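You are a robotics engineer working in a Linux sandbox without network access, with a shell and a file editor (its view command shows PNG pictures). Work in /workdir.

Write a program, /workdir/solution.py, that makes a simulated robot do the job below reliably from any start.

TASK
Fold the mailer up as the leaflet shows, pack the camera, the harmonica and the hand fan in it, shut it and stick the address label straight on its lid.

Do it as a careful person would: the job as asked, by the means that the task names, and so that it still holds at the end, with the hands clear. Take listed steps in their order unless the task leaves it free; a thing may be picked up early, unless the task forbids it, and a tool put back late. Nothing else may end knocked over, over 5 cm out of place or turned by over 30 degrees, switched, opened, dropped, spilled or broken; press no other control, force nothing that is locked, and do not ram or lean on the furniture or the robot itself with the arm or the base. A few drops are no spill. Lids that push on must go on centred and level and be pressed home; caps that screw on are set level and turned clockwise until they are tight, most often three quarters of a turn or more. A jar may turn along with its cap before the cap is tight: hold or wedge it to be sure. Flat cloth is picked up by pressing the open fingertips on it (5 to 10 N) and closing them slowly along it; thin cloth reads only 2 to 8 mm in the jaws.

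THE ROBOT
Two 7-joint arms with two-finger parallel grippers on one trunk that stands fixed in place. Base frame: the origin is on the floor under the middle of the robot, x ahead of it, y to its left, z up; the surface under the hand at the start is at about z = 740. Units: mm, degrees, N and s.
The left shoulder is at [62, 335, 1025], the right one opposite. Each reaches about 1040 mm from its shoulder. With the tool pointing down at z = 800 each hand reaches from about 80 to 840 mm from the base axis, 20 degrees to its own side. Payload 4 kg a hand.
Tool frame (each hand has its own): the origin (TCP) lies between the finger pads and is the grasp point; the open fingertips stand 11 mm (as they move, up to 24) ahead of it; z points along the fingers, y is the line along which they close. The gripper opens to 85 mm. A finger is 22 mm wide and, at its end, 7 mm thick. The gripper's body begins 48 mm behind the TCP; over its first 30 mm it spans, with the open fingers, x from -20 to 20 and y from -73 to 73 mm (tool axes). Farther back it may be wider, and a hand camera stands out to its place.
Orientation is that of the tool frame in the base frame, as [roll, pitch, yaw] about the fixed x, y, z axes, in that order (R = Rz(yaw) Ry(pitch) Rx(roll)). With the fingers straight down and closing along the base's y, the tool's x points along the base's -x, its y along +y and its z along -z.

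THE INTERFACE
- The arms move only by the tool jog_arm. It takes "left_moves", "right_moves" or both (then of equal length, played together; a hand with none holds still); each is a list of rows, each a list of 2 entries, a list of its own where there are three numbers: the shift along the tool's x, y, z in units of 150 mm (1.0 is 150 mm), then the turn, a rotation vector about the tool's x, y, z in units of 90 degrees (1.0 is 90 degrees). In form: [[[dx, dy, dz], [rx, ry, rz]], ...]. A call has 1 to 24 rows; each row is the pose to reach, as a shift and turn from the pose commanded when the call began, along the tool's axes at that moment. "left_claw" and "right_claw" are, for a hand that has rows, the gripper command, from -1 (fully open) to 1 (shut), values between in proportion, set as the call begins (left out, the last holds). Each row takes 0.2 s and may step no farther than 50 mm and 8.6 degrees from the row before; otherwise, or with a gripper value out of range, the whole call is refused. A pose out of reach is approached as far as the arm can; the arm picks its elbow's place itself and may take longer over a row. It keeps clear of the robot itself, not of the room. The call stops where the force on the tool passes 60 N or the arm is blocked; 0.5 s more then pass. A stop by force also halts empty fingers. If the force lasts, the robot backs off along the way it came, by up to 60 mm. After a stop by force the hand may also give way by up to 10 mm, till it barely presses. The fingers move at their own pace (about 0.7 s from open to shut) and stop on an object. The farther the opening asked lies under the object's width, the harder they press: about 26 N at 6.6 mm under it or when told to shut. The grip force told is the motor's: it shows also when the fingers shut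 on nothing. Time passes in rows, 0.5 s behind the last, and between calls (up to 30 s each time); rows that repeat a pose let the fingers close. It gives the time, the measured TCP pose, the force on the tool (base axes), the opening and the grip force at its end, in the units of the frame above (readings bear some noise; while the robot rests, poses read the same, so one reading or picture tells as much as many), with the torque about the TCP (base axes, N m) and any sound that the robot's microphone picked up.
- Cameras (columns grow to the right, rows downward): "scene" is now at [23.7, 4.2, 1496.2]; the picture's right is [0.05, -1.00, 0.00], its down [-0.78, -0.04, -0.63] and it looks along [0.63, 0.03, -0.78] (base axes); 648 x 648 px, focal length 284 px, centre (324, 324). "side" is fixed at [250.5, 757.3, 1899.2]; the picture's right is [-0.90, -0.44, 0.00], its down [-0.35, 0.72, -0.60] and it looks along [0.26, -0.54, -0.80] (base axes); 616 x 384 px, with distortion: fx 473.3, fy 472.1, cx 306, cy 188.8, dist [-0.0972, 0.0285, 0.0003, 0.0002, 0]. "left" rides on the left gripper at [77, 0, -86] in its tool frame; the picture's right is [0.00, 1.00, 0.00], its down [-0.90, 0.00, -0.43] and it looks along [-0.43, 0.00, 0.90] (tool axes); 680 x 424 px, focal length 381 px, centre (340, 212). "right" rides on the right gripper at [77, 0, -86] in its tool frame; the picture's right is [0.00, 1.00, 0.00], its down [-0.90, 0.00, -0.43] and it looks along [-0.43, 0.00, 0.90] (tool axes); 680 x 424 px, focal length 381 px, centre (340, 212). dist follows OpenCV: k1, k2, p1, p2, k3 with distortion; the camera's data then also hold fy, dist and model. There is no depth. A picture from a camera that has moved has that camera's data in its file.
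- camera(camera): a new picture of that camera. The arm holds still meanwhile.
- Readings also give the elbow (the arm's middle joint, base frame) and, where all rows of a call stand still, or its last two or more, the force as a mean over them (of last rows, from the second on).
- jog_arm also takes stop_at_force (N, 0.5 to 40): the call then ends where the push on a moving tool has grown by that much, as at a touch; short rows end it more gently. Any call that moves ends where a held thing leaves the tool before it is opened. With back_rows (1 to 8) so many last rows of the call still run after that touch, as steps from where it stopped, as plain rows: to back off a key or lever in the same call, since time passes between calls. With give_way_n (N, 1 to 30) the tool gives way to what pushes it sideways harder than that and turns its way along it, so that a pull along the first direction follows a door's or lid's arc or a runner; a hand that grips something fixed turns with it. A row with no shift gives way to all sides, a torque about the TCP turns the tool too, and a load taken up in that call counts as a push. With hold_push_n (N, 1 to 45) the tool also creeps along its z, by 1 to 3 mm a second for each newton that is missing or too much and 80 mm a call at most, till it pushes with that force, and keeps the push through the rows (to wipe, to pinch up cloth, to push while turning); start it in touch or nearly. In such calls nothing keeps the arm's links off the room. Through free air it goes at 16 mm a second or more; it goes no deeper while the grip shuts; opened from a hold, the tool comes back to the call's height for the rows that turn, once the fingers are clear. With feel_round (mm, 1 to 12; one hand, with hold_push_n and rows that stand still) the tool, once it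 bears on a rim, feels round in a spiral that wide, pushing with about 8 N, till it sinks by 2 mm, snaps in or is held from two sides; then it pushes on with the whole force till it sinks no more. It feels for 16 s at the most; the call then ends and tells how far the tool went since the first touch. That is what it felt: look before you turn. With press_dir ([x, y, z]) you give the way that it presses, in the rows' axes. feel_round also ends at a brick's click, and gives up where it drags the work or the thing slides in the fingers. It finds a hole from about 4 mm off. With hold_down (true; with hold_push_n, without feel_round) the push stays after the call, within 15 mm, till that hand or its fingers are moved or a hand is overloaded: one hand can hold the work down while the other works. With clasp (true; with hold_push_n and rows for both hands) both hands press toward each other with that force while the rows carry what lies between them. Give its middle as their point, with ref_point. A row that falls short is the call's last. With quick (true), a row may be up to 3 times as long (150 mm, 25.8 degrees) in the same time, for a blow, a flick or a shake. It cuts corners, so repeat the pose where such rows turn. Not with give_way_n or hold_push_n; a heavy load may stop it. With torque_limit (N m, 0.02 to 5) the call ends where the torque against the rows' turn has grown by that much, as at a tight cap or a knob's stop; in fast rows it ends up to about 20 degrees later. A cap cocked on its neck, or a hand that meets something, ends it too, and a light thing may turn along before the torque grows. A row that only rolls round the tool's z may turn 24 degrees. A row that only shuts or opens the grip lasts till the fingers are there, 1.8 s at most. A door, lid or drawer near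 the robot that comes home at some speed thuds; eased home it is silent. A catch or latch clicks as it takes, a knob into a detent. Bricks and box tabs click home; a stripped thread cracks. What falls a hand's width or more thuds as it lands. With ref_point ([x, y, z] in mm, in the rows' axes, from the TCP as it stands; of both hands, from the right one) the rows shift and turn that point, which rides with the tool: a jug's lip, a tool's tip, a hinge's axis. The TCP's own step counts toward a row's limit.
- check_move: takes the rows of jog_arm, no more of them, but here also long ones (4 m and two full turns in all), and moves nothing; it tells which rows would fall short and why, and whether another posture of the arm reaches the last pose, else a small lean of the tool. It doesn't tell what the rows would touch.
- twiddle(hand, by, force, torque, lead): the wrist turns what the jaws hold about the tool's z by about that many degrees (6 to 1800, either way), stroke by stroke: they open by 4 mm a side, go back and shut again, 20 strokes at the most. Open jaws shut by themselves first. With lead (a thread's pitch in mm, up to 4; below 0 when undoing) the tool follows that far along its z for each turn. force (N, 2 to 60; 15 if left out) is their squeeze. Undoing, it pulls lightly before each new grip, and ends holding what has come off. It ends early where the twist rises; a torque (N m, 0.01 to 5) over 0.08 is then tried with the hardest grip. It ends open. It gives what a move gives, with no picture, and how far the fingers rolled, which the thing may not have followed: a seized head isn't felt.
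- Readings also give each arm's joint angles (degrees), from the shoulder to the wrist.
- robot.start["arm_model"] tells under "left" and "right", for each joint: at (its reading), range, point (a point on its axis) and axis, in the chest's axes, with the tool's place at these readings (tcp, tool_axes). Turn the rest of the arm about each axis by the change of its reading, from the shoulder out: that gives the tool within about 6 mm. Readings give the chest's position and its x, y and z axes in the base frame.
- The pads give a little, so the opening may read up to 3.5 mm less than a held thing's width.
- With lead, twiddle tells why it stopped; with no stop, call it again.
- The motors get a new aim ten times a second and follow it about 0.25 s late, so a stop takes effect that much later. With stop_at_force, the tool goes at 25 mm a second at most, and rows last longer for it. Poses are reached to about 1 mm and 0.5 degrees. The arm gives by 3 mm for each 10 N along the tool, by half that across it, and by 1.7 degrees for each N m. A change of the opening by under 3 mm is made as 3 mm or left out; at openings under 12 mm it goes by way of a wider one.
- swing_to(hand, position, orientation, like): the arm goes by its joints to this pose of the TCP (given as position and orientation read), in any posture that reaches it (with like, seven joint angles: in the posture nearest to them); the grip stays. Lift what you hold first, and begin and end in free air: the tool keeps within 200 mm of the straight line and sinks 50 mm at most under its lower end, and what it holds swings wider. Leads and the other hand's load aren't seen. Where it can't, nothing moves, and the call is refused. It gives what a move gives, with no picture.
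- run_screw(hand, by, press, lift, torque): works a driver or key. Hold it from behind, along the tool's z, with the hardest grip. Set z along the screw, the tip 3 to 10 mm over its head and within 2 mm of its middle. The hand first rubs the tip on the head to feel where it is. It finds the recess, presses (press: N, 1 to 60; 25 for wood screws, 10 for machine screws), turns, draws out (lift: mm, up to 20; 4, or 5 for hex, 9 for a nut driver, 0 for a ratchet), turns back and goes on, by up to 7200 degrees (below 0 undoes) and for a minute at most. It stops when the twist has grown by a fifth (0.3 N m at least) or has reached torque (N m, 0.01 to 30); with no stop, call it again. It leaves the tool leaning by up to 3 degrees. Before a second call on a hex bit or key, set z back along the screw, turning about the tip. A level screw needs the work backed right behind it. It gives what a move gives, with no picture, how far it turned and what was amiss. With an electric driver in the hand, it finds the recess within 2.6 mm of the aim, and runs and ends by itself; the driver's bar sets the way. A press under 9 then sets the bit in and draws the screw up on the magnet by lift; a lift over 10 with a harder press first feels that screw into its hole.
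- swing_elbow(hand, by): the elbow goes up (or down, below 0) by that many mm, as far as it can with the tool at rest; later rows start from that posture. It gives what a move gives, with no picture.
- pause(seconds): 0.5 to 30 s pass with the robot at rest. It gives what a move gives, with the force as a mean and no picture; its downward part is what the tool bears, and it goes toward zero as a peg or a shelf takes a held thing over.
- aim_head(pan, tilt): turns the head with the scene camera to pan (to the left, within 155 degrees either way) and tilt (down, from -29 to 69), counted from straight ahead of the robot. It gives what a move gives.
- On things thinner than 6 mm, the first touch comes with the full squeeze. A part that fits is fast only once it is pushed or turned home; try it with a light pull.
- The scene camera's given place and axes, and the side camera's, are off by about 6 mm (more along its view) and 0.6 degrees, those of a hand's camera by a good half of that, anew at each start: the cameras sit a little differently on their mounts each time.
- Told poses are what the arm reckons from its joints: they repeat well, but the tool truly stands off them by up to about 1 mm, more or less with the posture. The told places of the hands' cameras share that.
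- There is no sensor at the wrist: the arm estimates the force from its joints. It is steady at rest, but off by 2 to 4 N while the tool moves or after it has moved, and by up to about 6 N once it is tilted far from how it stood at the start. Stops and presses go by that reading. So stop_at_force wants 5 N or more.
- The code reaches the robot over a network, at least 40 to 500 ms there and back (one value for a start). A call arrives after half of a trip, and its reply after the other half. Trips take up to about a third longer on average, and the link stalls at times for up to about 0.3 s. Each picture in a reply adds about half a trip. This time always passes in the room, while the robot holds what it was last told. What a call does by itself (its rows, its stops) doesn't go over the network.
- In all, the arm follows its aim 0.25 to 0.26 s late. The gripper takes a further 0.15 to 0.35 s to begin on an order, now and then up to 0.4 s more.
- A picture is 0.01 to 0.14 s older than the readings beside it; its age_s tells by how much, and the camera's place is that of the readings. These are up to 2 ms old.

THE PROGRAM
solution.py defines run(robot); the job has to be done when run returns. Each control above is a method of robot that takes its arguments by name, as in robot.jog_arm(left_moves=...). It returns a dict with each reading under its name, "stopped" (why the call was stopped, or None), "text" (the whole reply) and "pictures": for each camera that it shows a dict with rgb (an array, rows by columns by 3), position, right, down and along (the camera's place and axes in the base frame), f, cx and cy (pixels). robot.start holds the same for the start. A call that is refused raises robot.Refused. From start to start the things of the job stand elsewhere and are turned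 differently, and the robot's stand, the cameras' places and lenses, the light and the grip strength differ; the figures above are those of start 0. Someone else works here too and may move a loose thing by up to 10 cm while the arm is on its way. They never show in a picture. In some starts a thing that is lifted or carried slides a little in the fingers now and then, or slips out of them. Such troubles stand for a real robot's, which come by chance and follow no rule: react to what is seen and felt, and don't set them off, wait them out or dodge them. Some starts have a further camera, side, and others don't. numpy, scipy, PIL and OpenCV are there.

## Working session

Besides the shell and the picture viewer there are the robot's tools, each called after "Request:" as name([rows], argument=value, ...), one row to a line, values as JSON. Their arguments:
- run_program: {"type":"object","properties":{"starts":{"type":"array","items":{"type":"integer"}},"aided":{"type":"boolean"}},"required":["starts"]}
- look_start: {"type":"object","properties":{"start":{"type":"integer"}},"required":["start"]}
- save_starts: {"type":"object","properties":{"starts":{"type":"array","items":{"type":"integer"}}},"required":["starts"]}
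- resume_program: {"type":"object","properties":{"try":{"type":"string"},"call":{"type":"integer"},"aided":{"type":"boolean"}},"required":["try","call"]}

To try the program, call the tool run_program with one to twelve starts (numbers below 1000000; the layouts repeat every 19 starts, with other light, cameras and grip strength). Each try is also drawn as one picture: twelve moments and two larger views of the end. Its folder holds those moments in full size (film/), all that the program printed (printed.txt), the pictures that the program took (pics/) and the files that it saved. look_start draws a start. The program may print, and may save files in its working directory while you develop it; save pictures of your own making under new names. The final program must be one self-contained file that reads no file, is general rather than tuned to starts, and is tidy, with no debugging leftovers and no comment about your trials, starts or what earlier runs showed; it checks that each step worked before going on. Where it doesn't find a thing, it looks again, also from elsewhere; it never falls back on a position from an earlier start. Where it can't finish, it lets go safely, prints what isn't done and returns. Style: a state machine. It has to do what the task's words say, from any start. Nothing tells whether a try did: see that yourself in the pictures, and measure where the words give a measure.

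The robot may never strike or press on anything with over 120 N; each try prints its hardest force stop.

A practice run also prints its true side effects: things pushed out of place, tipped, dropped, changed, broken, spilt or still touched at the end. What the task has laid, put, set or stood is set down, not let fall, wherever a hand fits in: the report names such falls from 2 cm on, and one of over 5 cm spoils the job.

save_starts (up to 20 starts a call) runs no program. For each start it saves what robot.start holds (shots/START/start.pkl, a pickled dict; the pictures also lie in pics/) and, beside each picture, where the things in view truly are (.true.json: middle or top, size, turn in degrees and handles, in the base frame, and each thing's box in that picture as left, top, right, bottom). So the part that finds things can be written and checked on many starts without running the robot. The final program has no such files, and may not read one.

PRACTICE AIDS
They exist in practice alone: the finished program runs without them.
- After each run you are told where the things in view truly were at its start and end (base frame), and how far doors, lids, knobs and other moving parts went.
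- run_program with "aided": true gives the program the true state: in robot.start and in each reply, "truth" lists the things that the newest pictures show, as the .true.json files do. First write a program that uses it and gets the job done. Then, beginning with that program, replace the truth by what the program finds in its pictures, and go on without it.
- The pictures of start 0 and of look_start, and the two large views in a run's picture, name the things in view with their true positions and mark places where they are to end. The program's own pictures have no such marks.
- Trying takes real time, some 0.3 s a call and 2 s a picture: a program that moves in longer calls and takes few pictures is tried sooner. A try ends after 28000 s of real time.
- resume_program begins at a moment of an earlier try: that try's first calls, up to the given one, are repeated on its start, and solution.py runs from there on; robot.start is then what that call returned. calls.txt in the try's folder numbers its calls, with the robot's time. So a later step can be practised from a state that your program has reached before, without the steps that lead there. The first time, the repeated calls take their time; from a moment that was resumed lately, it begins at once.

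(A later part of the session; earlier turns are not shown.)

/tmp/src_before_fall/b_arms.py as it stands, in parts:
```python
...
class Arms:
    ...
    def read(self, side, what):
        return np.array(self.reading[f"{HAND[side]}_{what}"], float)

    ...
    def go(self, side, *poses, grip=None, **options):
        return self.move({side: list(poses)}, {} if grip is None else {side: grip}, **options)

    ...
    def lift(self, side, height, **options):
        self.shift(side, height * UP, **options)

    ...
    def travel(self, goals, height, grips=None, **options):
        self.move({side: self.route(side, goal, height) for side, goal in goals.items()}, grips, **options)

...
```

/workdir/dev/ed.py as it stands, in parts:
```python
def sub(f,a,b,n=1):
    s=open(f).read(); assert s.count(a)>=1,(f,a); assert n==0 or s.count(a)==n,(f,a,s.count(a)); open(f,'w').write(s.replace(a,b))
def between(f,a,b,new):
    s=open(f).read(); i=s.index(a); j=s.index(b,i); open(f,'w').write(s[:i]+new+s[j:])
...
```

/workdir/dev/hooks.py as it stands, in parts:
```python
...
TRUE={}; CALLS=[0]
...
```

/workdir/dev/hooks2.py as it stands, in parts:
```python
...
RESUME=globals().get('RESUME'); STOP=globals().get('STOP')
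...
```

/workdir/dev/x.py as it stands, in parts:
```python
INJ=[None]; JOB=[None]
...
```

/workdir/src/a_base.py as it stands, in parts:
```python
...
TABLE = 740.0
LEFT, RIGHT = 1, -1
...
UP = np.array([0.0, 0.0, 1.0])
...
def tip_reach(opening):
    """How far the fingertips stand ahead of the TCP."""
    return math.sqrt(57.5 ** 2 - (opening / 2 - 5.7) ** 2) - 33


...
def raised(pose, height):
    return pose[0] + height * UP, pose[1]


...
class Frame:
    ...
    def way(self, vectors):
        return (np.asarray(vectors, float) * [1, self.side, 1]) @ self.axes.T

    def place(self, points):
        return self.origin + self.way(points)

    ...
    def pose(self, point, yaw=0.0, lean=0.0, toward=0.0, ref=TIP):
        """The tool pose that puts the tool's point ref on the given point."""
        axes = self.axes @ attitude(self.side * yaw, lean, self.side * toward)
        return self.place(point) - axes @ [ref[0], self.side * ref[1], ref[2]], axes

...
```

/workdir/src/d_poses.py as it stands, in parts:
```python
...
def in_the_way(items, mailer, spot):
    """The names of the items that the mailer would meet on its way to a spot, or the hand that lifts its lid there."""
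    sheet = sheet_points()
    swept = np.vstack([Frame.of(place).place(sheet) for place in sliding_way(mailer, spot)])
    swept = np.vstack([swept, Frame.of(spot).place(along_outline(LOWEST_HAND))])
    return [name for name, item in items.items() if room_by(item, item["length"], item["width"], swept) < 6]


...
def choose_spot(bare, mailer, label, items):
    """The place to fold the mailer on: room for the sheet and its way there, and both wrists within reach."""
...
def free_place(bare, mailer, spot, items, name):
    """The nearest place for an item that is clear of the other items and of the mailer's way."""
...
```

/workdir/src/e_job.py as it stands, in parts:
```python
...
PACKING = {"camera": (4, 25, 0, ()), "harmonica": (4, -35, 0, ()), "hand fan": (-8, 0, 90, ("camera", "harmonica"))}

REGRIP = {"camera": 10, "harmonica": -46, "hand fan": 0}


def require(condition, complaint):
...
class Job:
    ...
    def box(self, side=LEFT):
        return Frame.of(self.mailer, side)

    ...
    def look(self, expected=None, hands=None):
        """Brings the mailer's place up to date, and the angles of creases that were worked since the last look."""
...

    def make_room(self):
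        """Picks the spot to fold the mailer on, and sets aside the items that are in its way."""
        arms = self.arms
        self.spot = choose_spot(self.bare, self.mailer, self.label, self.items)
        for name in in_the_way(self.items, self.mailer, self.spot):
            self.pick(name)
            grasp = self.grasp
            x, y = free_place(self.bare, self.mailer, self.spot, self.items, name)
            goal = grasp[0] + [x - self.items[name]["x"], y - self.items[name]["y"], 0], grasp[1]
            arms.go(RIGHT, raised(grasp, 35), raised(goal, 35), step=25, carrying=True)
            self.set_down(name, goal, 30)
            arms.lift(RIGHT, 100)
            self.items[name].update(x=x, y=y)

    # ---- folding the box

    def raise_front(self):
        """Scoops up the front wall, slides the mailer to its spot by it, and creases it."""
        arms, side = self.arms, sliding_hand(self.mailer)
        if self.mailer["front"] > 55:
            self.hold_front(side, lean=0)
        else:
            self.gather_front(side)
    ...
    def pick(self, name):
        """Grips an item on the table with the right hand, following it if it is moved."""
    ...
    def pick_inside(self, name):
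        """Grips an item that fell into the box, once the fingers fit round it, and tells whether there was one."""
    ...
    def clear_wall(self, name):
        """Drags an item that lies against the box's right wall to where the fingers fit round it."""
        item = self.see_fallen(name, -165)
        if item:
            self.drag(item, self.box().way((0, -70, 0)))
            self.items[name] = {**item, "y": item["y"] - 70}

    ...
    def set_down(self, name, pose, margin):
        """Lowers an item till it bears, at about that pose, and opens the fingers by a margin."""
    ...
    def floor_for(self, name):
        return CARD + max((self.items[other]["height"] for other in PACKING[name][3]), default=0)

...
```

```bash
cd /workdir; sed -n 421,900p src/e_job.py
```

```text
            arms.travel({RIGHT: watching(RIGHT, (item["x"], item["y"], 0), gripping_yaw(item), 260)}, 110, {RIGHT: 85})
            self.items[name], item = item, eyes.find_item(self.table_view(RIGHT), name, item)
            if item and apart(item, self.items[name], 180) < 15:
                self.items[name], self.grasp = item, gripping(item, gripping_yaw(item))
                arms.go(RIGHT, raised(self.grasp, 65), raised(self.grasp, 40), grip=min(85, item["width"] + 38))
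                if eyes.likeness(self.table_view(RIGHT), item) > 0.45:
                    break
        else:
            raise Trouble(f"the {name} does not stay where it was seen")
        self.take(name)

    def see_fallen(self, name, v):
        """Looks straight down for an item, from so far to the left: into the box, or at the strip beside its right wall."""
        box = self.box(RIGHT)
        middle, width, floor = (0, 190, self.floor_for(name)) if abs(v) < 95 else (-v, 110, 0)
        self.arms.travel({RIGHT: box.pose((-10, -v, 0), 90, 25, 90, LENS + 280 * SIGHT)}, 140, {RIGHT: 85})
        others = [item_shape(item)[0] for other, item in self.items.items() if other != name]
        strip = box.place(cuboid(124, width, 0, 0) + [0, middle, 0])
        return self.eyes.find_fallen(self.eyes.view("right"), name, strip, floor, others)

    def drag(self, item, shift):
        """Presses the right fingertips on an item's top and drags it along, a little farther as the arm gives."""
        arms, yaw = self.arms, wrap(item["yaw"] + 225, 180) - 135
        above, below = (ROOM.pose((item["x"], item["y"], z), yaw, 8, azimuth(shift)) for z in (90, 5))
        arms.travel({RIGHT: above}, 110, {RIGHT: 0})
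        require(arms.go(RIGHT, below, step=5, stop_at_force=6), "the fingers met nothing to drag")
        arms.shift(RIGHT, shift * (1 + 4 / np.linalg.norm(shift)), step=6, hold_push_n=8)
        arms.lift(RIGHT, 30, step=10)

    def pick_inside(self, name):
        """Grips an item that fell into the box, once the fingers fit round it, and tells whether there was one."""
        box, (u, v, yaw, _) = self.box(), PACKING[name]
        v = REGRIP[name]
        place = Frame(*box.place((u, v, 0))[:2], box.yaw + yaw)
        for _ in range(5):
            item = self.see_fallen(name, v)
            if not item:
                return False
            along, across, _ = place.local(Frame.of(item).origin)
            if abs(across) < 5 and abs(along) < 25:
                upright = raised(gripping(item, wrap(item["yaw"] + yaw, 180) - yaw), abs(v) / 20)
                self.items[name], self.grasp = item, box.swung(upright, (u, v, item["floor"] + 8), (v / 6, 0, 0))
                self.arms.travel({RIGHT: backed(self.grasp, 30)}, 110, {RIGHT: item["width"] + 14})
                self.take(name)
                return True
            self.drag(item, place.way((np.clip(along, -10, 10) - along, -across, 0)))
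        raise Trouble(f"the {name} does not come to its place in the box")

    def clear_wall(self, name):
        """Drags an item that lies against the box's right wall to where the fingers fit round it."""
        item = self.see_fallen(name, -165)
        if item:
            self.drag(item, self.box().way((0, -70, 0)))
            self.items[name] = {**item, "y": item["y"] - 70}

    def take(self, name):
        arms, item = self.arms, self.items[name]
        require(not arms.go(RIGHT, self.grasp, step=10, stop_at_force=14), f"the fingers came down on the {name}")
        width = arms.grip(RIGHT, 0)
        item.update(min(ITEMS[name], key=lambda size: abs(size["width"] - width)), taper=item["taper"])
        self.holding[RIGHT] = name
        require(self.has(name), f"the {name} is not in the fingers")

    def has(self, name):
        """Whether the fingers stand as far apart as that item is wide, or the label thick."""
        if name == "label":
            return 0.15 < self.arms.opening(LEFT) < 1.5
        return abs(self.arms.opening(RIGHT) - self.items[name]["width"]) < 6

    def set_down(self, name, pose, margin):
        """Lowers an item till it bears, at about that pose, and opens the fingers by a margin."""
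        arms = self.arms
        arms.go(RIGHT, raised(pose, 14), step=20, carrying=True)
        arms.go(RIGHT, raised(pose, -6), step=4, carrying=True, stop_at_force=7)
        require(self.has(name), f"the {name} slipped from the fingers")
        require(arms.pose(RIGHT)[0][2] < pose[0][2] + 8, f"the {name} does not go all the way down")
        arms.grip(RIGHT, arms.opening(RIGHT) + margin)
        self.holding.pop(RIGHT, None)

    def floor_for(self, name):
        return CARD + max((self.items[other]["height"] for other in PACKING[name][3]), default=0)

    def pack(self, name):
        """Carries an item in over the right wall, in front of the lid's wing, and sets it down in its place."""
        again = name in self.begun
        self.begun.add(name)
        fell_in = again and self.pick_inside(name)
        if not fell_in:
            if again:
                self.clear_wall(name)
            self.pick(name)
        arms, box, item = self.arms, self.box(RIGHT), self.items[name]
        (position, axes), (u, v, yaw, _), reach = self.grasp, PACKING[name], tip_reach(item["width"])
        lean = math.degrees(math.atan2(axes[2, 0], -axes[2, 2]))
        clearance, floor = position[2] + reach * axes[2, 2] - TABLE - item["floor"], self.floor_for(name)

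        def at(u, v, z):
            return box.pose((u, -v, z + clearance), yaw, lean, yaw, (0, 0, reach))

        gate, above = at(u - 20, -250, 105), [at(u - 10, v, 105), at(u, v, 80)]
        arms.lift(RIGHT, 50, carrying=True)
        if not fell_in:
            arms.travel({RIGHT: gate}, 80, carrying=True)
        arms.go(RIGHT, *above[fell_in:], carrying=True)
        self.set_down(name, at(u, v, floor), 9)
        item.update(zip("xy", box.place((u, -v, 0))), yaw=box.yaw + yaw, floor=floor)
        arms.go(RIGHT, *above[::-1], gate)
        self.look()

    # ---- shutting

    def hold_flap(self, side):
        """Pinches the tuck flap, stands the lid upright by it and presses the box on the table."""
        if self.holding.get(side) == "tuck flap":
            return
        arms = self.arms
        if -side in self.holding:
            self.let_go(-side, 60)
            self.park(-side, height=300)
            self.look({"lid": -8.0})
        box, lid, flap = self.box(side), self.mailer["lid"], self.mailer["flap"]
        arms.travel({side: pinch_flap(box, lid, flap, depth=-15)}, 300, {side: 70})
        arms.go(side, pinch_flap(box, lid, flap), step=15)
        self.pinch(side, "tuck flap")
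        arms.go(side, *(pinch_flap(box, lid * share, flap * share) for share in np.linspace(1, 0, 4)))
        for _ in range(4):
            arms.lift(side, -2)
            if arms.force(side)[2] > 8:
                break
        self.mailer.update(lid=0.0, flap=0.0)

    def fold_wing(self, side):
        """Folds that side's wing far over, so that it springs back to square."""
        arms = self.arms
        self.hold_flap(-side)
        box = self.box(side)

        def push(angle, gap=0):
            return box.touch(outside("wing", 208, 137, back=90, wing=angle), 25, 60, np.interp(angle, [40, 165], [85, 125]), gap)

        arms.travel({side: backed(push(0, 16), 45)}, 150, {side: 0})
        arms.go(side, push(0, 16), step=20)
        arms.go(side, *(push(angle) for angle in range(0, 171, 10)))
        arms.wait(2)
        arms.go(side, *(push(angle) for angle in range(160, 60, -10)))
        arms.back_off(side, 80)
        self.look({("wing", side): 95.0})
        require(self.mailer["wing", side] > 84, "a wing does not stay in")

    def fold_flap(self):
        side = next(iter(self.holding), RIGHT)
        self.hold_flap(side)
        box = self.box(side)
        self.arms.go(side, *(pinch_flap(box, -flap / 4, flap) for flap in [*range(0, 101, 10), *range(90, 45, -10)]))
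        self.let_go(side, 40, distance=50)
        self.arms.go(side, *(pinch_flap(box, -flap / 4, flap, depth=-35) for flap in range(50, -1, -10)))
        self.park(side, height=300)
        self.look({"flap": 45.0, "lid": -10.0})
        require(self.mailer["flap"] > 25, "the tuck flap does not stay folded")

    def shut_lid(self):
        """The open left hand spans flap and lid and leads them in, against a right finger behind the back wall."""
        arms, box, opening = self.arms, self.box(), 68
        near_tip = (0, opening / 2, tip_reach(opening))
        lid, flap = self.mailer["lid"], self.mailer["flap"]

        def stop(gap):
            return self.box(RIGHT).touch(outside("back", 112, 0, back=90), 90, 60, 62, gap)

        def span(lid, flap, radius=47, gap=0):
            spot, normal = outside("flap", 257.3 + radius, 0, back=90, lid=lid, flap=flap)
            spot = spot + gap * normal
            on_lid, lid_normal = outside("lid", 200, 0, back=90, lid=lid)
            clear = (lean for lean in range(40) if (spot + opening * np.array([cos(lean), 0, sin(lean)]) - on_lid) @ lid_normal > 0)
            return box.pose(spot, 90, next(clear, 0) if lid > 35 else 0, 180, near_tip)

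        def on_top(z, u=-75):
            return box.pose((u, 0, z), 90, 0, 180, near_tip)

        arms.travel({RIGHT: backed(stop(25), 170)}, 120, {RIGHT: 0})
        arms.go(RIGHT, stop(25))
        arms.travel({LEFT: span(lid, flap, 40, 25)}, 290, {LEFT: opening})
        arms.go(LEFT, span(lid, flap, 40), step=10)
        arms.go(LEFT, *(span(*key) for key in np.linspace((lid, flap, 40), (25, 62, 45), 9)))
        arms.go(RIGHT, stop(6), stop(-1), step=6)
        arms.go(LEFT, *(span(*key) for key in np.linspace((25, 62), (45, 95), 9)))
        arms.go(LEFT, *(span(*key) for key in np.linspace((45, 95), (52, 115), 6)))
        arms.go(LEFT, span(56, 114), span(60, 112), span(64, 110))
        arms.go(LEFT, span(68, 107, 39), span(72, 104, 31), span(76, 101, 23))
        arms.go(LEFT, on_top(88, -70), on_top(80), on_top(70), step=3)
        arms.move({LEFT: [on_top(90)], RIGHT: [stop(25)]}, step=4)
        arms.move({LEFT: [on_top(180)], RIGHT: [backed(stop(25), 150)]})
        self.look({"lid": 90.0, "flap": 90.0})
        require(self.mailer["lid"] > 79 and self.mailer["flap"] > 70, "the lid does not stay shut")
        self.mailer.update(lid=90.0, flap=90.0)

    # ---- labelling

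    def peel_label(self):
        """Pinches a corner of the label's free edge, folds it up and peels the label off its feeder from there."""
        arms, eyes = self.arms, self.eyes
        if LEFT in self.holding:
            return
        for _ in range(4):
            arms.travel({LEFT: watching(LEFT, (self.label["x"], self.label["y"], FEEDER_TOP), 20, 250)}, 200, {LEFT: 85})
            seen = eyes.find_label(eyes.view("left")) or self.search(eyes.find_label, [LEFT], self.label)
            require(seen, "the label was not found")
            moved, self.label = apart(seen, self.label), seen
            if moved < 15:
                break
        feeder = Frame.of(self.label)
        require(np.linalg.norm(feeder.origin - self.box().origin) > 160, "the label is not on its feeder")
        slant, steepest = peeling_angles(feeder)
        for depth in (19, 14, 9):
            along = LABEL[0] / 2 - depth + 11 * sin(slant)
            astride = pinch_tab(feeder, (-along - 1, 24, FEEDER_TOP + 1), 12, slant)
            arms.travel({LEFT: backed(astride, 55)}, 170 if depth == 19 else 0, {LEFT: 22})
            if not arms.go(LEFT, astride, step=12, stop_at_force=7):
                break
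        else:
            raise Trouble("the fingers met the feeder")
        arms.grip(LEFT, 0)
        require(self.has("label"), "the label is not in the fingers")
        self.holding[LEFT], self.grasp, self.hold = "label", astride, {"along": along, "across": 24.0, "slant": slant}

        def at(middle, tab):
            point = (15 - 30 * cos(middle) - (along - 15) * cos(tab), 24, FEEDER_TOP + 30 * sin(middle) + (along - 15) * sin(tab))
            return pinch_tab(feeder, point, min(tab, steepest), slant)

        arms.go(LEFT, *(at(0, tab) for tab in range(20, 91, 10)), carrying=True)
        arms.go(LEFT, *(at(middle, 90) for middle in (5, 10, 20, 35, 50, 65)), step=3, carrying=True)
        arms.go(LEFT, raised(at(65, 90), 65), step=3, carrying=True)

    def on_label(self, height):
        """The edge of a right fingertip over the far part of the label, leaning away from the left hand."""
        return self.box(RIGHT).pose((33, 12, LID_TOP + height), -10, 30, 80)

    def see_label(self, cameras, flat):
        """Where the label lies on the lid, going by so much of its length from its far edge."""
        views = [self.eyes.view(camera) for camera in cameras]
        label = {"flat": flat, **{name: self.mailer[name] for name in ("x", "y", "yaw")}}
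        label, found = self.eyes.fit(views, "label on card", label_shape, label, {"x": 15, "y": 15, "yaw": 8})
        print('   label',self.box().local([label['x'],label['y'],0])[:2].round(1),round(label['yaw']-self.mailer['yaw'],1),found)
        require(found > 0.3, "the label is not seen on the lid")
        return label

    def lay_label(self):
        """Lays the label's far half on the lid, turns it till it lies straight there, and holds it down."""
        arms, box, hold = self.arms, self.box(), self.hold

        def leaning(slack, angle, slope):
            """The label leans on its far edge at an angle and sags by some slack, with the pinched part at a slope."""
            chord = hold["along"] + LABEL[0] / 2 - slack
            point = (LABEL[0] / 2 - chord * cos(angle), hold["across"], LID_TOP + chord * sin(angle))
            return pinch_tab(box, point, slope, hold["slant"])

        self.park(RIGHT)
        arms.go(LEFT, pinch_tab(box, (10, 24, 200), 90, hold["slant"]), step=25, carrying=True)
        arms.go(LEFT, raised(leaning(0, 63, 56), 25), step=15, carrying=True)
        keys = ((-2, 63, 56), (-1, 52, 60), (3, 44, 72), (9, 38, 82), (17, 30, 90))
        arms.go(LEFT, *(leaning(*key) for key in keys), step=3)
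        for _ in range(4):
            label = self.see_label(["right"], 24)
            if abs(label["yaw"] - self.mailer["yaw"]) < 1 and apart(label, self.mailer) < 7:
                break
            arms.go(LEFT, carried(arms.aim[LEFT], label, self.mailer), step=3, swing=2)
        arms.travel({RIGHT: self.on_label(35)}, 150, {RIGHT: 0})
        arms.go(RIGHT, self.on_label(14), self.on_label(-6), step=4)
        require(arms.force(RIGHT)[2] > 6, "the label is not held down")

    def press_label(self):
        """Lets the label slide off the fingers lengthwise and presses it down all over."""
        arms = self.arms
        if self.holding.pop(LEFT, None):
            arms.grip(LEFT, 12)
            arms.shift(LEFT, self.box().way((-35, 0, 0)), step=4)
            arms.back_off(LEFT, 60, step=20)
            self.park(LEFT, height=200)
            arms.lift(RIGHT, 35, step=10)
        self.look({"lid": 90.0})
        label = Frame.of(self.see_label(CAMERAS, LABEL[0]))
        arms.travel({RIGHT: label.pose((34, 0, LID_TOP + 30))}, 120, {RIGHT: 0})
        for u in (34, 12, -12, -34):
            depth = 6 + (34 - u) / 30
            heights = (12, 2, -depth, -depth, -depth, 12)
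            for row in ((0, 21, 42), (-21, -42)):
                arms.go(RIGHT, *(label.pose((u, v, LID_TOP + height)) for v in row for height in heights))
        arms.lift(RIGHT, 60)
        self.look({"lid": 90.0})
        require(self.mailer["lid"] > 79, "the lid does not stay shut")
        require(abs(self.see_label(CAMERAS, LABEL[0])["yaw"] - self.mailer["yaw"]) < 6, "the label is not straight")

    # ---- trouble

    def put_back(self, side, name):
        """Takes an item or the label back to where it was picked up."""
        self.arms.travel({side: raised(self.grasp, 35)}, 115 if name in ITEMS else 200, carrying=True)
        if name in ITEMS:
            self.set_down(name, self.grasp, 30)
        else:
            self.arms.go(side, raised(self.grasp, 5), step=10)

    def recover(self, for_good):
        """Lets go, draws the hands clear and looks at the mailer anew. The label is kept for another try."""
        arms = self.arms
        arms.aim = {side: arms.pose(side) for side in HAND}
        for side in HAND:
            held = self.holding.pop(side, "base")
            if held in (*ITEMS, "label") and self.has(held):
                if held == "label" and not for_good:
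                    self.holding[side] = held
                    arms.lift(side, 50, step=10)
                    continue
                self.put_back(side, held)
            if held != "base":
                arms.grip(side, min(85, arms.opening(side) + 30))
            arms.back_off(side, 70, step=20)
        for side in HAND:
            if side not in self.holding:
                arms.unwind(side)
        if self.mailer:
            self.look({name: self.mailer[name] for name in FOLDS if name not in self.locked})


# Each state's action, what it is applied to, and the state that follows once its check is passed.
STATES = {
    "find the things": (Job.survey, (), "make room"),
    "make room": (Job.make_room, (), "raise the front wall"),
    "raise the front wall": (Job.raise_front, (), "raise the back wall"),
    "raise the back wall": (Job.raise_back, (), "set the front wall upright"),
    "set the front wall upright": (Job.set_front, (), "fold the right ears in"),
    "fold the right ears in": (Job.fold_ears, (RIGHT,), "fold the left ears in"),
    "fold the left ears in": (Job.fold_ears, (LEFT,), "raise the left wall"),
    "raise the left wall": (Job.raise_side, (LEFT,), "raise the right wall"),
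    "raise the right wall": (Job.raise_side, (RIGHT,), "lock the left wall"),
    "lock the left wall": (Job.lock_side, (LEFT,), "lock the right wall"),
    "lock the right wall": (Job.lock_side, (RIGHT,), "press the walls home"),
    "press the walls home": (Job.seat_walls, (), "pack the camera"),
    "pack the camera": (Job.pack, ("camera",), "pack the harmonica"),
    "pack the harmonica": (Job.pack, ("harmonica",), "pack the hand fan"),
    "pack the hand fan": (Job.pack, ("hand fan",), "fold the right wing"),
    "fold the right wing": (Job.fold_wing, (RIGHT,), "fold the left wing"),
    "fold the left wing": (Job.fold_wing, (LEFT,), "fold the tuck flap"),
    "fold the tuck flap": (Job.fold_flap, (), "shut the lid"),
    "shut the lid": (Job.shut_lid, (), "peel the label"),
    "peel the label": (Job.peel_label, (), "lay the label on"),
    "lay the label on": (Job.lay_label, (), "press the label down"),
    "press the label down": (Job.press_label, (), None),
}
# The state to go back to after trouble, where that is not the same one.
FALLBACKS = {"lock the left wall": "raise the left wall", "lock the right wall": "raise the right wall",
             "lay the label on": "peel the label"}
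TRIES = 4


def run(robot):
    job, state, failures = Job(robot), next(iter(STATES)), Counter()
    while state:
        action, arguments, following = STATES[state]
        try:
            action(job, *arguments)
            state = following
        except Trouble as trouble:
            failures[state] += 1
            for_good = failures[state] == TRIES
            for _ in range(2):
                with suppress(Trouble):
                    job.recover(for_good)
                    break
            if for_good:
                undone = list(STATES)[list(STATES).index(state):]
                print(f"Stopped because {trouble}. Not done: {', '.join(undone)}.")
                return
            state = FALLBACKS.get(state, state)
```

```bash
cd /workdir; cat dev/ed.py; cat dev/drops.py; cat dev/b.py
```

```text
def sub(f,a,b,n=1):
    s=open(f).read(); assert s.count(a)>=1,(f,a); assert n==0 or s.count(a)==n,(f,a,s.count(a)); open(f,'w').write(s.replace(a,b))
def between(f,a,b,new):
    s=open(f).read(); i=s.index(a); j=s.index(b,i); open(f,'w').write(s[:i]+new+s[j:])
A,B,C,D,J=['/workdir/src/%s.py'%n for n in ('a_base','b_arms','c_eyes','d_poses','e_job')]
INJ=[None]; JOB=[None]
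_go=Arms.go
def _inject(self,side,*poses,**k):
    if INJ[0] is not None and k.get('carrying') and len(poses)==2 and poses[0][0][2]>poses[1][0][2]+20:
        box=JOB[0].box(); v,INJ[0]=INJ[0],None
        a,b=self.aim[side][0],poses[0][0]; va,vb=box.local(a)[1],box.local(b)[1]
        P=lambda v:(a+(b-a)*min(1,(v-va)/(vb-va)),poses[0][1])
        _go(self,side,P(v-25)); w=self.opening(side)
        _go(self,side,P(v+20),grip=min(85,w+25)); self.grip(side,0)
        raise Trouble('injected')
    return _go(self,side,*poses,**k)
Arms.go=_inject
def _state(job):
    job.eyes.view('scene'); job.eyes.view('left'); o=[]
    for n in ITEMS:
        t=TRUE.get(n)
        if t and abs(job.box().local(t['centre'])[1])<250: o.append('%s%s y%d t%d'%(n[-3:],job.box().local(t['centre']).round().astype(int).tolist(),wrap(t['yaw']-job.mailer['yaw'],180),t['tilt']))
    return ' '.join(o)
_drag=Job.drag
def _d(self,item,shift):
    print('    drag',self.box().local([item['x'],item['y'],740]).round()[:2],round(item['yaw']),'by',np.round(shift[:2])); _drag(self,item,shift); print('      ->',_state(self))
Job.drag=_d
def _stress(self,name):
    JOB[0]=self; self.begun=set(); home=None; drops=DROPS[name]
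    for i,v in enumerate(drops or [None]):
        INJ[0]=v; self.begun.discard(name)
        for k in range(5):
            try: self.pack(name); print('  OK',name,v,'#%d'%CALLS[0],_state(self)); break
            except Trouble as t:
                if k==0: home=self.grasp,dict(self.items[name])
                self.recover(False); print('  trouble',name,v,'#%d'%CALLS[0],str(t)[:60],'|',_state(self))
        else: raise SystemExit
        if i+1<len(drops):
            self.pick_inside(name); a=self.arms; a.lift(RIGHT,100); a.shift(RIGHT,self.box().way((-15,0,0))); a.shift(RIGHT,self.box().way((-10,-260,0)))
            self.grasp=home[0]; self.put_back(RIGHT,name); self.items[name]=home[1]; a.lift(RIGHT,100); self.look()
for _n in PACKING: STATES['pack the '+_n]=(_stress,(_n,),STATES['pack the '+_n][2])
DROPS={'camera':[-160,-60,20],'harmonica':[-135,-70,-33],'hand fan':[0,-40,-190]}
"""python3 dev/b.py [run[,run...] state-prefix [nth]] [stop=state]  : dev build"""
import sys,glob,pickle,base64,zlib,os,json
a=[x for x in sys.argv[1:] if '=' not in x]; o=dict(x.split('=') for x in sys.argv[1:] if '=' in x)
src='\n'.join(open(f).read().rstrip('\n')+'\n\n' for f in sorted(glob.glob('/workdir/src/*.py'))).rstrip('\n')+'\n'
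if a==['final']: open('/workdir/solution.py','w').write(src); sys.exit()
extra=''
if a:
    all_=[]
    for r in a[0].split(','):
        d=(glob.glob(f'/workdir/runs/{r}') or sorted(glob.glob(f'/workdir/runs/{r}*')))[0]
        C=[c for c in (pickle.load(open(f,'rb')) for f in sorted(glob.glob(d+'/ck_*.pkl'))) if c['state'].startswith(a[1])]
        c=C[int(a[2]) if len(a)>2 else 0]; print('resume',os.path.basename(d),'call',c['calls'],c['state'])
        c['t']=next((e['t'] for e in map(json.loads,open(d+'/log.jsonl')) if e['n']==c['calls'] and 't' in e),0)
        all_.append(c)
    extra+='RESUME=%r\n'%base64.b64encode(zlib.compress(pickle.dumps(all_)))
extra+='TRIES=%s\n'%o.get('tries',4)
if o.get('tries')=='1': extra+='Job.recover=lambda s,f:None\n'
if 'stop' in o: extra+='STOP=%r\n'%o['stop']
if 'x' in o: extra+=open('/workdir/dev/'+o['x']+'.py').read()+'\n'
open('/workdir/solution.py','w').write(src+open('/workdir/dev/hooks.py').read()+'\n'+extra+open('/workdir/dev/hooks2.py').read())
```

```bash
cd /workdir; python3 - <<'EOF'
exec(open('dev/ed.py').read())
sub(J,'''
REGRIP = {"camera": 10, "harmonica": -46, "hand fan": 0}
''','''# The v at which the fingers fit round an item that has fallen into the box.
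REGRIP = {"camera": 10, "harmonica": -46, "hand fan": 0}
''')
between(J,'    def make_room(self):','    # ---- folding the box','''    def make_room(self):
        """Picks the spot to fold the mailer on, and sets aside the items that are in its way."""
        self.spot = choose_spot(self.bare, self.mailer, self.label, self.items)
        for name in in_the_way(self.items, self.mailer, self.spot):
            self.pick(name)
            self.set_aside(name, self.spot, 35)

''')
between(J,'    def pack(self, name):','    # ---- shutting','''    def set_aside(self, name, spot, height):
        """Carries the held item at a height to a free place on the table."""
        item, grasp = self.items[name], self.grasp
        x, y = free_place(self.bare, self.mailer, spot, self.items, name)
        goal = grasp[0] + [x - item["x"], y - item["y"], 0], grasp[1]
        self.arms.go(RIGHT, raised(grasp, height), raised(goal, height), step=25, carrying=True)
        self.set_down(name, goal, 30)
        self.arms.lift(RIGHT, 100)
        item.update(x=x, y=y)

    def way_in(self, name):
        """The poses that take the held item in over the right wall, in front of the lid's wing, and to its place."""
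        box, item, (position, axes), (u, v, yaw, _) = self.box(RIGHT), self.items[name], self.grasp, PACKING[name]
        reach, lean = tip_reach(item["width"]), math.degrees(math.atan2(axes[2, 0], -axes[2, 2]))
        clearance = position[2] + reach * axes[2, 2] - TABLE - item["floor"]
        points = [(u - 20, 250, 105), (u - 10, -v, 105), (u, -v, 80), (u, -v, self.floor_for(name))]
        return [box.pose(np.add(point, clearance * UP), yaw, lean, yaw, (0, 0, reach)) for point in points]

    def note_place(self, name, u, v, floor):
        self.items[name].update(zip("xy", self.box().place((u, v, 0))), yaw=self.box().yaw + PACKING[name][2], floor=floor)

    def retrieve(self, name):
        """Gets an item that has slipped from the fingers on the open table, where it can be gripped afresh."""
        if not self.pick_inside(name):
            self.clear_wall(name)
            return
        gate, *above, _ = self.way_in(name)
        self.arms.lift(RIGHT, 50, carrying=True)
        self.arms.go(RIGHT, *above[::-1], gate, carrying=True)
        self.grasp = raised(gate, -105)
        self.note_place(name, PACKING[name][0] - 20, -250, 0)
        self.set_aside(name, self.mailer, 105)

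    def pack(self, name):
        arms = self.arms
        if name in self.begun:
            self.retrieve(name)
        self.begun.add(name)
        self.pick(name)
        gate, *above, place = self.way_in(name)
        arms.lift(RIGHT, 50, carrying=True)
        arms.travel({RIGHT: gate}, 80, carrying=True)
        arms.go(RIGHT, *above, carrying=True)
        self.set_down(name, place, 9)
        self.note_place(name, *PACKING[name][:2], self.floor_for(name))
        arms.go(RIGHT, *above[::-1], gate)
        self.look()

''')
s=open('dev/drops.py').read()
s=s.replace("if INJ[0] is not None and k.get('carrying') and len(poses)==2 and poses[0][0][2]>poses[1][0][2]+20:","if INJ[0] is not None and k.get('carrying') and len(poses)==2 and poses[0][0][2]>poses[1][0][2]+20 and 'step' not in k:")
i=s.index("        if i+1<len(drops):"); j=s.index("for _n in PACKING")
s=s[:i]+"        if i+1<len(drops):\n            self.retrieve(name); self.look()\n"+s[j:]
open('dev/drops.py','w').write(s)
EOF
cp dev/drops.py dev/x.py; cat >> dev/x.py <<'EOF'
_D={47:{'camera':[20],'harmonica':[],'hand fan':[]},49:{'camera':[],'harmonica':[-45],'hand fan':[]},53:{'camera':[],'harmonica':[],'hand fan':[-60]},55:{'camera':[],'harmonica':[],'hand fan':[-190]}}
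EOF
cat dev/hooks.py dev/hooks2.py
```

```text
# ---- development hooks
import json,pickle
MOCK='MOCK' in globals()
LOG=None if MOCK else open('log.jsonl','w')
SH={'mailer ':'','left ':'L','right ':'R','front ':'f','back ':'b','inner wall':'in','outer wall':'out','wall top':'top','lid wing':'wing','tuck flap':'tuck'}
KEY={'mailer front wall':'front','mailer back wall':'back','mailer lid':'lid','mailer tuck flap':'flap'}
for _s,_n in HAND.items():
    for _k,_v in {'front ear':'front_ear','back ear':'back_ear','lid wing':'wing','outer wall':'outer','wall top':'top','inner wall':'inner'}.items(): KEY[f'mailer {_n} {_k}']=(_v,_s)
TRUE={}; CALLS=[0]
_call=Arms.call
def _logged(self,control,**k):
    r=_call(self,control,**k); CALLS[0]+=1
    if control!='camera': TRUE.clear()
    TRUE.update({t['name']:t for t in r.get('truth',[])})
    if LOG:
        LOG.write(json.dumps({'n':CALLS[0],'control':control,'camera':k.get('camera'),**{a:b for a,b in r.items() if a not in('pictures','arm_model','text')},'heard':re.findall(r"heard:.*",r['text']),'short':re.findall(r".*short by.*",r['text']),
            'pos':r['pictures'][k['camera']]['position'] if control=='camera' else None},default=lambda o:o.tolist())+'\n'); LOG.flush()
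    return r
Arms.call=_logged
def short(k): return k if isinstance(k,str) else 'RL'[k[1]>0]+k[0].replace('_ear','E').replace('front','f').replace('back','b')
def compare(m):
    o=[]
    if 'mailer' in TRUE:
        t=TRUE['mailer']; o.append('err %.0f %.0f %.0f'%(m['x']-t['centre'][0],m['y']-t['centre'][1],wrap(m['yaw']-t['yaw']-90)))
    for k in FOLDS:
        t=[TRUE[n]['now'] for n in KEY if KEY[n]==k and n in TRUE]
        if t and abs(t[0]-m[k])>3: o.append('%s=%.0f(%.0f)'%(short(k),m[k],t[0]))
        elif abs(m[k])>4 and abs(m[k]-90)>4: o.append('%s=%.0f'%(short(k),m[k]))
    return '[%.0f %.0f %.1f] '%(m['x'],m['y'],m['yaw'])+' '.join(o)


# ---- development hooks on the job
import base64,zlib,traceback,time
RESUME=globals().get('RESUME'); STOP=globals().get('STOP')
_look=Job.look
def _seen(self,expected=None,hands=None):
    before=dict(self.mailer); _look(self,expected,hands)
    if LOG: LOG.write(json.dumps({'n':CALLS[0],'control':'look','before':[[k,v] for k,v in before.items()],'expected':[[k,v] for k,v in (expected or {}).items()],'after':[[k,v] for k,v in self.mailer.items()]})+'\n')
    print('  #%d'%CALLS[0],compare(self.mailer))
Job.look=_seen
def _snapshot(job):
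    return dict(job={k:v for k,v in vars(job).items() if k not in('arms','eyes')},mounts=job.eyes.mounts,aim=job.arms.aim,calls=CALLS[0])
def _wrapped(state,action):
    def f(job,*a):
        print('%s #%d t%.0f'%(state,CALLS[0],job.arms.reading['t']))
        pickle.dump({**_snapshot(job),'state':state},open('ck_%04d.pkl'%CALLS[0],'wb'))
        if state==STOP: raise SystemExit
        try: return action(job,*a)
        except Trouble as t: print('  TROUBLE #%d'%CALLS[0],t); FAILS.append('%s: %s'%(state,str(t)[:70])); raise
    return f
FAILS=[]
for _k,_v in list(STATES.items()): STATES[_k]=(_wrapped(_k,_v[0]),*_v[1:])
_init=Job.__init__
def _resumed(self,robot):
    _init(self,robot)
    if RESUME:
        d=min(pickle.loads(zlib.decompress(base64.b64decode(RESUME))),key=lambda c:1.0*abs(c['t']-robot.start['t'])+sum(np.linalg.norm(c['aim'][s][0]-self.arms.pose(s)[0]) for s in HAND))
        for _i in d['job']['items'].values(): _i.setdefault('floor',0)
        vars(self).update(d['job']); self.eyes.mounts=d['mounts']; self.arms.aim=d['aim']; CALLS[0]=d['calls']
        for k in list(STATES):
            if k==d['state']: break
            STATES[k]=STATES.pop(k)
Job.__init__=_resumed
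_run=run
def run(robot):
    import builtins,io
    out=open('out.txt','w'); p=builtins.print; last=[]
    def quiet(*a,**k): p(*a,**k,file=out); out.flush(); last.append(' '.join(map(str,a)))
    globals()['print']=quiet
    try: _run(robot)
    except SystemExit: pass
    except Exception: quiet(traceback.format_exc()[-700:])
    p('\n'.join(l[:130] if l.startswith('Stopped') else l for l in last[-2:])[-800:]); p('FAILS',FAILS)
```

```bash
cd /workdir; python3 - <<'EOF'
exec(open('dev/ed.py').read())
sub('dev/hooks2.py',"d=min(pickle.loads(zlib.decompress(base64.b64decode(RESUME))),key=","_all=pickle.loads(zlib.decompress(base64.b64decode(RESUME)))\n        d=min(_all,key=")
sub('dev/hooks2.py',"        for _i in d['job']","        WHICH[0]=[c is d for c in _all].index(True); d['job'].pop('begun',None)\n        for _i in d['job']")
sub('dev/hooks.py',"TRUE={};","WHICH=[0]; TRUE={};")
sub('dev/drops.py',"JOB[0]=self; self.begun=set(); home=None; drops=DROPS[name]","JOB[0]=self; drops=DROPS[WHICH[0]].get(name)")
sub('dev/drops.py',"                if k==0: home=self.grasp,dict(self.items[name])\n","")
s=open('dev/drops.py').read(); open('dev/drops.py','w').write(s[:s.index("DROPS={'camera'")])
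EOF
cp dev/drops.py dev/x.py; cat >> dev/x.py <<'EOF'
DROPS=[{'camera':[20]},{'harmonica':[-45]},{'hand fan':[-60]},{'hand fan':[-190]}]
EOF
python3 dev/b.py 100_start47,100_start49,100_start53,100_start55 "pack the camera" x=x stop="fold the right wing"
```

```text
resume 100_start47 call 248 pack the camera
resume 100_start49 call 244 pack the camera
resume 100_start53 call 247 pack the camera
resume 100_start55 call 247 pack the camera
```

Request:
resume_program(try="100_start47", call=248, aided=true)

```text
start 47: the program ran to its end; ended at 700 s after 76 calls; force stops 0; side effects: left camera was dropped, not set down; camera was let fall 10 cm into its place; picture: runs/110_start47/film.png
truly, at the start (base frame, mm): mailer middle [411.0, 51.0, 741.0], turned -120.0 degrees; camera middle [404.0, -245.0, 750.0], turned 15.0 degrees; mailer inside top [415.0, 49.0, 743.0], turned -120.0 degrees; harmonica middle [358.0, -389.0, 749.0], turned -28.0 degrees; hand fan middle [677.0, -355.0, 748.0], turned 20.0 degrees; address label middle [401.0, 359.0, 815.0], turned -80.0 degrees; mailer right lid wing middle [522.0, -149.0, 741.0], turned to 0.0 degrees (shut 90.0, open 0.0); mailer back wall middle [497.0, 2.0, 741.0], turned to -0.0 degrees (shut 90.0, open 0.0); mailer left outer wall middle [480.0, 171.0, 741.0], turned to 0.0 degrees (shut 90.0, open 0.0); mailer left back ear middle [560.0, 114.0, 741.0], turned to 0.0 degrees (shut 90.0, open 0.0); mailer right back ear middle [431.0, -109.0, 741.0], turned to 0.0 degrees (shut 90.0, open 0.0); mailer front wall middle [326.0, 100.0, 741.0], turned to 0.0 degrees (shut 90.0, open 0.0); mailer left wall top middle [499.0, 204.0, 741.0], turned to 0.0 degrees (shut 90.0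, open 0.0); mailer left front ear middle [391.0, 211.0, 741.0], turned to -0.0 degrees (shut 90.0, open 0.0); mailer lid middle [580.0, -47.0, 741.0], turned to -0.0 degrees (shut 90.0, open 0.0); mailer left inner wall middle [518.0, 236.0, 741.0], turned to 0.0 degrees (shut 90.0, open 0.0)
truly, at the end (base frame, mm): mailer middle [459.0, 4.0, 741.0], turned -91.0 degrees; camera middle [463.0, 27.0, 753.0], turned 178.0 degrees; mailer inside top [463.0, 4.0, 743.0], turned -91.0 degrees; harmonica middle [464.0, -33.0, 752.0], turned -1.0 degrees; hand fan middle [677.0, -355.0, 748.0], turned 20.0 degrees; address label middle [401.0, 359.0, 815.0], turned -80.0 degrees; mailer right lid wing middle [531.0, -116.0, 873.0], turned to 5.6 degrees (shut 90.0, open 0.0); mailer left lid wing middle [539.0, 120.0, 872.0], turned to 0.8 degrees (shut 90.0, open 0.0); mailer tuck flap middle [555.0, 2.0, 963.0], turned to -0.9 degrees (shut 90.0, open 0.0); mailer left wall top middle [461.0, 104.0, 810.0], turned to 92.9 degrees (shut 90.0, open 0.0); mailer right wall top middle [456.0, -96.0, 811.0], turned to 90.3 degrees (shut 90.0, open 0.0); mailer left outer wall middle [461.0, 108.0, 776.0], turned to 89.6 degrees (shut 90.0, open 0.0); label feeder middle [438.0, 366.0, 777.0], turned -80.0 degrees; mailer right outer wall middle [456.0, -99.0, 776.0], turned to 89.6 degrees (shut 90.0, open 0.0); mailer left inner wall middle [461.0, 101.0, 776.0], turned to 86.5 degrees (shut 90.0, open 0.0); mailer right inner wall middle [456.0, -92.0, 776.0], turned to 89.1 degrees (shut 90.0, open 0.0)
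truly, parts that move: mailer right lid wing turns from 90 (shut) to 0 (open) degrees: 0 at the start, 0 to 5.6 on the way, 5.6 at the end; mailer back wall turns from 90 (shut) to 0 (open) degrees: -0 at the start, -0 to 89.4 on the way, 89.4 at the end; mailer left outer wall turns from 90 (shut) to 0 (open) degrees: 0 at the start, 0 to 89.6 on the way, 89.6 at the end; mailer left back ear turns from 90 (shut) to 0 (open) degrees: 0 at the start, 0 to 89.6 on the way, 89.6 at the end; mailer right back ear turns from 90 (shut) to 0 (open) degrees: 0 at the start, 0 to 89.6 on the way, 89.6 at the end; mailer front wall turns from 90 (shut) to 0 (open) degrees: 0 at the start, 0 to 89.3 on the way, 89.3 at the end; mailer left wall top turns from 90 (shut) to 0 (open) degrees: 0 at the start, 0 to 92.9 on the way, 92.9 at the end; mailer left front ear turns from 90 (shut) to 0 (open) degrees: -0 at the start, -0 to 89.6 on the way, 89.6 at the end
  OK harmonica None #322 era[3, 23, 13] y0 t0 ica[5, -37, 12] y0 t0
Traceback (most recent call last):
  File "solution.py", line 1826, in run
    try: _run(robot)
         ~~~~^^^^^^^
  File "solution.py", line 1700, in run
    action(job, *arguments)
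    ~~~~~~^^^^^^^^^^^^^^^^^
  File "solution.py", line 1802, in f
    try: return action(job,*a)
                ~~~~~~^^^^^^^^
  File "solution.py", line 1779, in _stress
    if i+1<len(drops):
           ~~~^^^^^^^
TypeError: object of type 'NoneType' has no len()

FAILS []
```

Request:
resume_program(try="100_start49", call=244, aided=true)

```text
start 49: the program ran to its end; ended at 492 s after 26 calls; force stops 0; side effects: none; picture: runs/111_start49/film.png
truly, at the start (base frame, mm): mailer middle [554.0, 13.0, 741.0], turned -41.0 degrees; camera middle [572.0, -248.0, 750.0], turned -179.0 degrees; mailer inside top [557.0, 16.0, 743.0], turned -41.0 degrees; harmonica middle [621.0, -343.0, 749.0], turned 55.0 degrees; hand fan middle [741.0, -315.0, 748.0], turned 103.0 degrees; address label middle [663.0, 395.0, 815.0], turned -109.0 degrees; mailer left back ear middle [521.0, 171.0, 741.0], turned to 0.0 degrees (shut 90.0, open 0.0); mailer left outer wall middle [450.0, 103.0, 741.0], turned to 0.0 degrees (shut 90.0, open 0.0); mailer left lid wing middle [594.0, 238.0, 741.0], turned to 0.0 degrees (shut 90.0, open 0.0); mailer left wall top middle [421.0, 128.0, 741.0], turned to 0.0 degrees (shut 90.0, open 0.0); mailer left inner wall middle [393.0, 153.0, 741.0], turned to 0.0 degrees (shut 90.0, open 0.0); mailer back wall middle [619.0, 87.0, 741.0], turned to -0.0 degrees (shut 90.0, open 0.0); mailer lid middle [682.0, 160.0, 741.0], turned to -0.0 degrees (shut 90.0, open 0.0); mailer left front ear middle [393.0, 24.0, 741.0], turned to -0.0 degrees (shut 90.0, open 0.0); mailer tuck flap middle [744.0, 231.0, 741.0], turned to -0.0 degrees (shut 90.0, open 0.0); mailer front wall middle [490.0, -61.0, 741.0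], turned to 0.0 degrees (shut 90.0, open 0.0)
truly, at the end (base frame, mm): mailer middle [463.0, 5.0, 741.0], turned -90.0 degrees; camera middle [467.0, 32.0, 753.0], turned 179.0 degrees; mailer inside top [467.0, 5.0, 743.0], turned -90.0 degrees; harmonica middle [621.0, -343.0, 749.0], turned 55.0 degrees; hand fan middle [741.0, -315.0, 748.0], turned 103.0 degrees; address label middle [663.0, 395.0, 815.0], turned -109.0 degrees; mailer right lid wing middle [540.0, -113.0, 873.0], turned to 5.0 degrees (shut 90.0, open 0.0); mailer left lid wing middle [541.0, 123.0, 872.0], turned to 0.8 degrees (shut 90.0, open 0.0); mailer tuck flap middle [564.0, 5.0, 962.0], turned to -0.6 degrees (shut 90.0, open 0.0); mailer right wall top middle [463.0, -95.0, 811.0], turned to 88.7 degrees (shut 90.0, open 0.0); mailer left wall top middle [462.0, 105.0, 811.0], turned to 88.4 degrees (shut 90.0, open 0.0); mailer right outer wall middle [463.0, -99.0, 776.0], turned to 89.6 degrees (shut 90.0, open 0.0); mailer right front ear middle [428.0, -95.0, 775.0], turned to 89.6 degrees (shut 90.0, open 0.0); mailer right inner wall middle [463.0, -92.0, 777.0], turned to 90.7 degrees (shut 90.0, open 0.0); mailer left outer wall middle [462.0, 108.0, 776.0], turned to 89.6 degrees (shut 90.0, open 0.0); mailer lid middle [542.0, 5.0, 871.0], turned to -12.5 degrees (shut 90.0, open 0.0)
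truly, parts that move: mailer left back ear turns from 90 (shut) to 0 (open) degrees: 0 at the start, -2.9 to 90 on the way, 89.6 at the end; mailer left outer wall turns from 90 (shut) to 0 (open) degrees: 0 at the start, 0 to 90.4 on the way, 89.6 at the end; mailer left lid wing turns from 90 (shut) to 0 (open) degrees: 0 at the start, 0 to 1.1 on the way, 0.8 at the end; mailer left wall top turns from 90 (shut) to 0 (open) degrees: 0 at the start, -1.1 to 98.6 on the way, 88.4 at the end; mailer left inner wall turns from 90 (shut) to 0 (open) degrees: 0 at the start, 0 to 109.1 on the way, 91 at the end; mailer back wall turns from 90 (shut) to 0 (open) degrees: -0 at the start, -0 to 89.3 on the way, 89.3 at the end; mailer lid turns from 90 (shut) to 0 (open) degrees: -0 at the start, -15.9 to 4.7 on the way, -12.5 at the end; mailer left front ear turns from 90 (shut) to 0 (open) degrees: -0 at the start, -78 to 168.4 on the way, 89.6 at the end
  OK camera None #271 era[7, 24, 13] y-1 t0
Traceback (most recent call last):
  File "solution.py", line 1826, in run
    try: _run(robot)
         ~~~~^^^^^^^
  File "solution.py", line 1700, in run
    action(job, *arguments)
    ~~~~~~^^^^^^^^^^^^^^^^^
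  File "solution.py", line 1802, in f
    try: return action(job,*a)
                ~~~~~~^^^^^^^^
  File "solution.py", line 1779, in _stress
    if i+1<len(drops):
           ~~~^^^^^^^
TypeError: object of type 'NoneType' has no len()

FAILS []
```

Request:
resume_program(try="100_start53", call=247, aided=true)

```text
start 53: the program ran to its end; ended at 524 s after 19 calls; force stops 0; side effects: none; picture: runs/112_start53/film.png
truly, at the start (base frame, mm): mailer middle [511.0, -111.0, 741.0], turned -75.0 degrees; camera middle [534.0, -526.0, 750.0], turned 28.0 degrees; mailer inside top [515.0, -110.0, 743.0], turned -75.0 degrees; harmonica middle [771.0, -255.0, 749.0], turned -160.0 degrees; hand fan middle [818.0, -376.0, 748.0], turned -127.0 degrees; address label middle [555.0, 316.0, 815.0], turned -71.0 degrees; mailer left front ear middle [384.0, -11.0, 741.0], turned to -0.0 degrees (shut 90.0, open 0.0); mailer left wall top middle [466.0, 60.0, 741.0], turned to 0.0 degrees (shut 90.0, open 0.0); mailer left inner wall middle [457.0, 96.0, 741.0], turned to 0.0 degrees (shut 90.0, open 0.0); mailer left outer wall middle [476.0, 23.0, 741.0], turned to 0.0 degrees (shut 90.0, open 0.0); mailer right inner wall middle [565.0, -317.0, 741.0], turned to 0.0 degrees (shut 90.0, open 0.0); mailer right front ear middle [449.0, -260.0, 741.0], turned to -0.0 degrees (shut 90.0, open 0.0); mailer right wall top middle [555.0, -281.0, 741.0], turned to 0.0 degrees (shut 90.0, open 0.0); mailer right outer wall middle [546.0, -244.0, 741.0], turned to 0.0 degrees (shut 90.0, open 0.0); mailer front wall middle [416.0, -135.0, 741.0], turned to 0.0 degrees (shut 90.0, open 0.0); mailer left back ear middle [572.0, 39.0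, 741.0], turned to 0.0 degrees (shut 90.0, open 0.0)
truly, at the end (base frame, mm): mailer middle [461.0, 9.0, 741.0], turned -90.0 degrees; camera middle [466.0, 35.0, 753.0], turned 180.0 degrees; mailer inside top [465.0, 9.0, 743.0], turned -90.0 degrees; harmonica middle [771.0, -255.0, 749.0], turned -160.0 degrees; hand fan middle [818.0, -376.0, 748.0], turned -127.0 degrees; address label middle [555.0, 316.0, 815.0], turned -71.0 degrees; mailer right lid wing middle [538.0, -109.0, 873.0], turned to 5.0 degrees (shut 90.0, open 0.0); mailer left lid wing middle [541.0, 127.0, 872.0], turned to 0.8 degrees (shut 90.0, open 0.0); mailer tuck flap middle [562.0, 9.0, 962.0], turned to -0.2 degrees (shut 90.0, open 0.0); mailer right wall top middle [460.0, -91.0, 810.0], turned to 90.5 degrees (shut 90.0, open 0.0); mailer left wall top middle [461.0, 109.0, 811.0], turned to 89.8 degrees (shut 90.0, open 0.0); mailer right outer wall middle [460.0, -94.0, 776.0], turned to 89.6 degrees (shut 90.0, open 0.0); mailer left outer wall middle [461.0, 113.0, 776.0], turned to 89.6 degrees (shut 90.0, open 0.0); mailer right inner wall middle [460.0, -87.0, 776.0], turned to 88.9 degrees (shut 90.0, open 0.0); mailer left inner wall middle [461.0, 106.0, 777.0], turned to 89.6 degrees (shut 90.0, open 0.0); mailer lid middle [540.0, 9.0, 871.0], turned to -12.7 degrees (shut 90.0, open 0.0)
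truly, parts that move: mailer left front ear turns from 90 (shut) to 0 (open) degrees: -0 at the start, -0 to -0 on the way, -0 at the end; mailer left wall top turns from 90 (shut) to 0 (open) degrees: 0 at the start, 0 to 89.8 on the way, 89.8 at the end; mailer left inner wall turns from 90 (shut) to 0 (open) degrees: 0 at the start, 0 to 89.6 on the way, 89.6 at the end; mailer left outer wall turns from 90 (shut) to 0 (open) degrees: 0 at the start, 0 to 89.6 on the way, 89.6 at the end; mailer right inner wall turns from 90 (shut) to 0 (open) degrees: 0 at the start, 0 to 88.9 on the way, 88.9 at the end; mailer right front ear turns from 90 (shut) to 0 (open) degrees: -0 at the start, -0 to -0 on the way, -0 at the end; mailer right wall top turns from 90 (shut) to 0 (open) degrees: 0 at the start, 0 to 90.5 on the way, 90.5 at the end; mailer right outer wall turns from 90 (shut) to 0 (open) degrees: 0 at the start, 0 to 89.6 on the way, 89.6 at the end
  OK camera None #264 era[5, 25, 13] y0 t0
Traceback (most recent call last):
  File "solution.py", line 1826, in run
    try: _run(robot)
         ~~~~^^^^^^^
  File "solution.py", line 1700, in run
    action(job, *arguments)
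    ~~~~~~^^^^^^^^^^^^^^^^^
  File "solution.py", line 1802, in f
    try: return action(job,*a)
                ~~~~~~^^^^^^^^
  File "solution.py", line 1779, in _stress
    if i+1<len(drops):
           ~~~^^^^^^^
TypeError: object of type 'NoneType' has no len()

FAILS []
```

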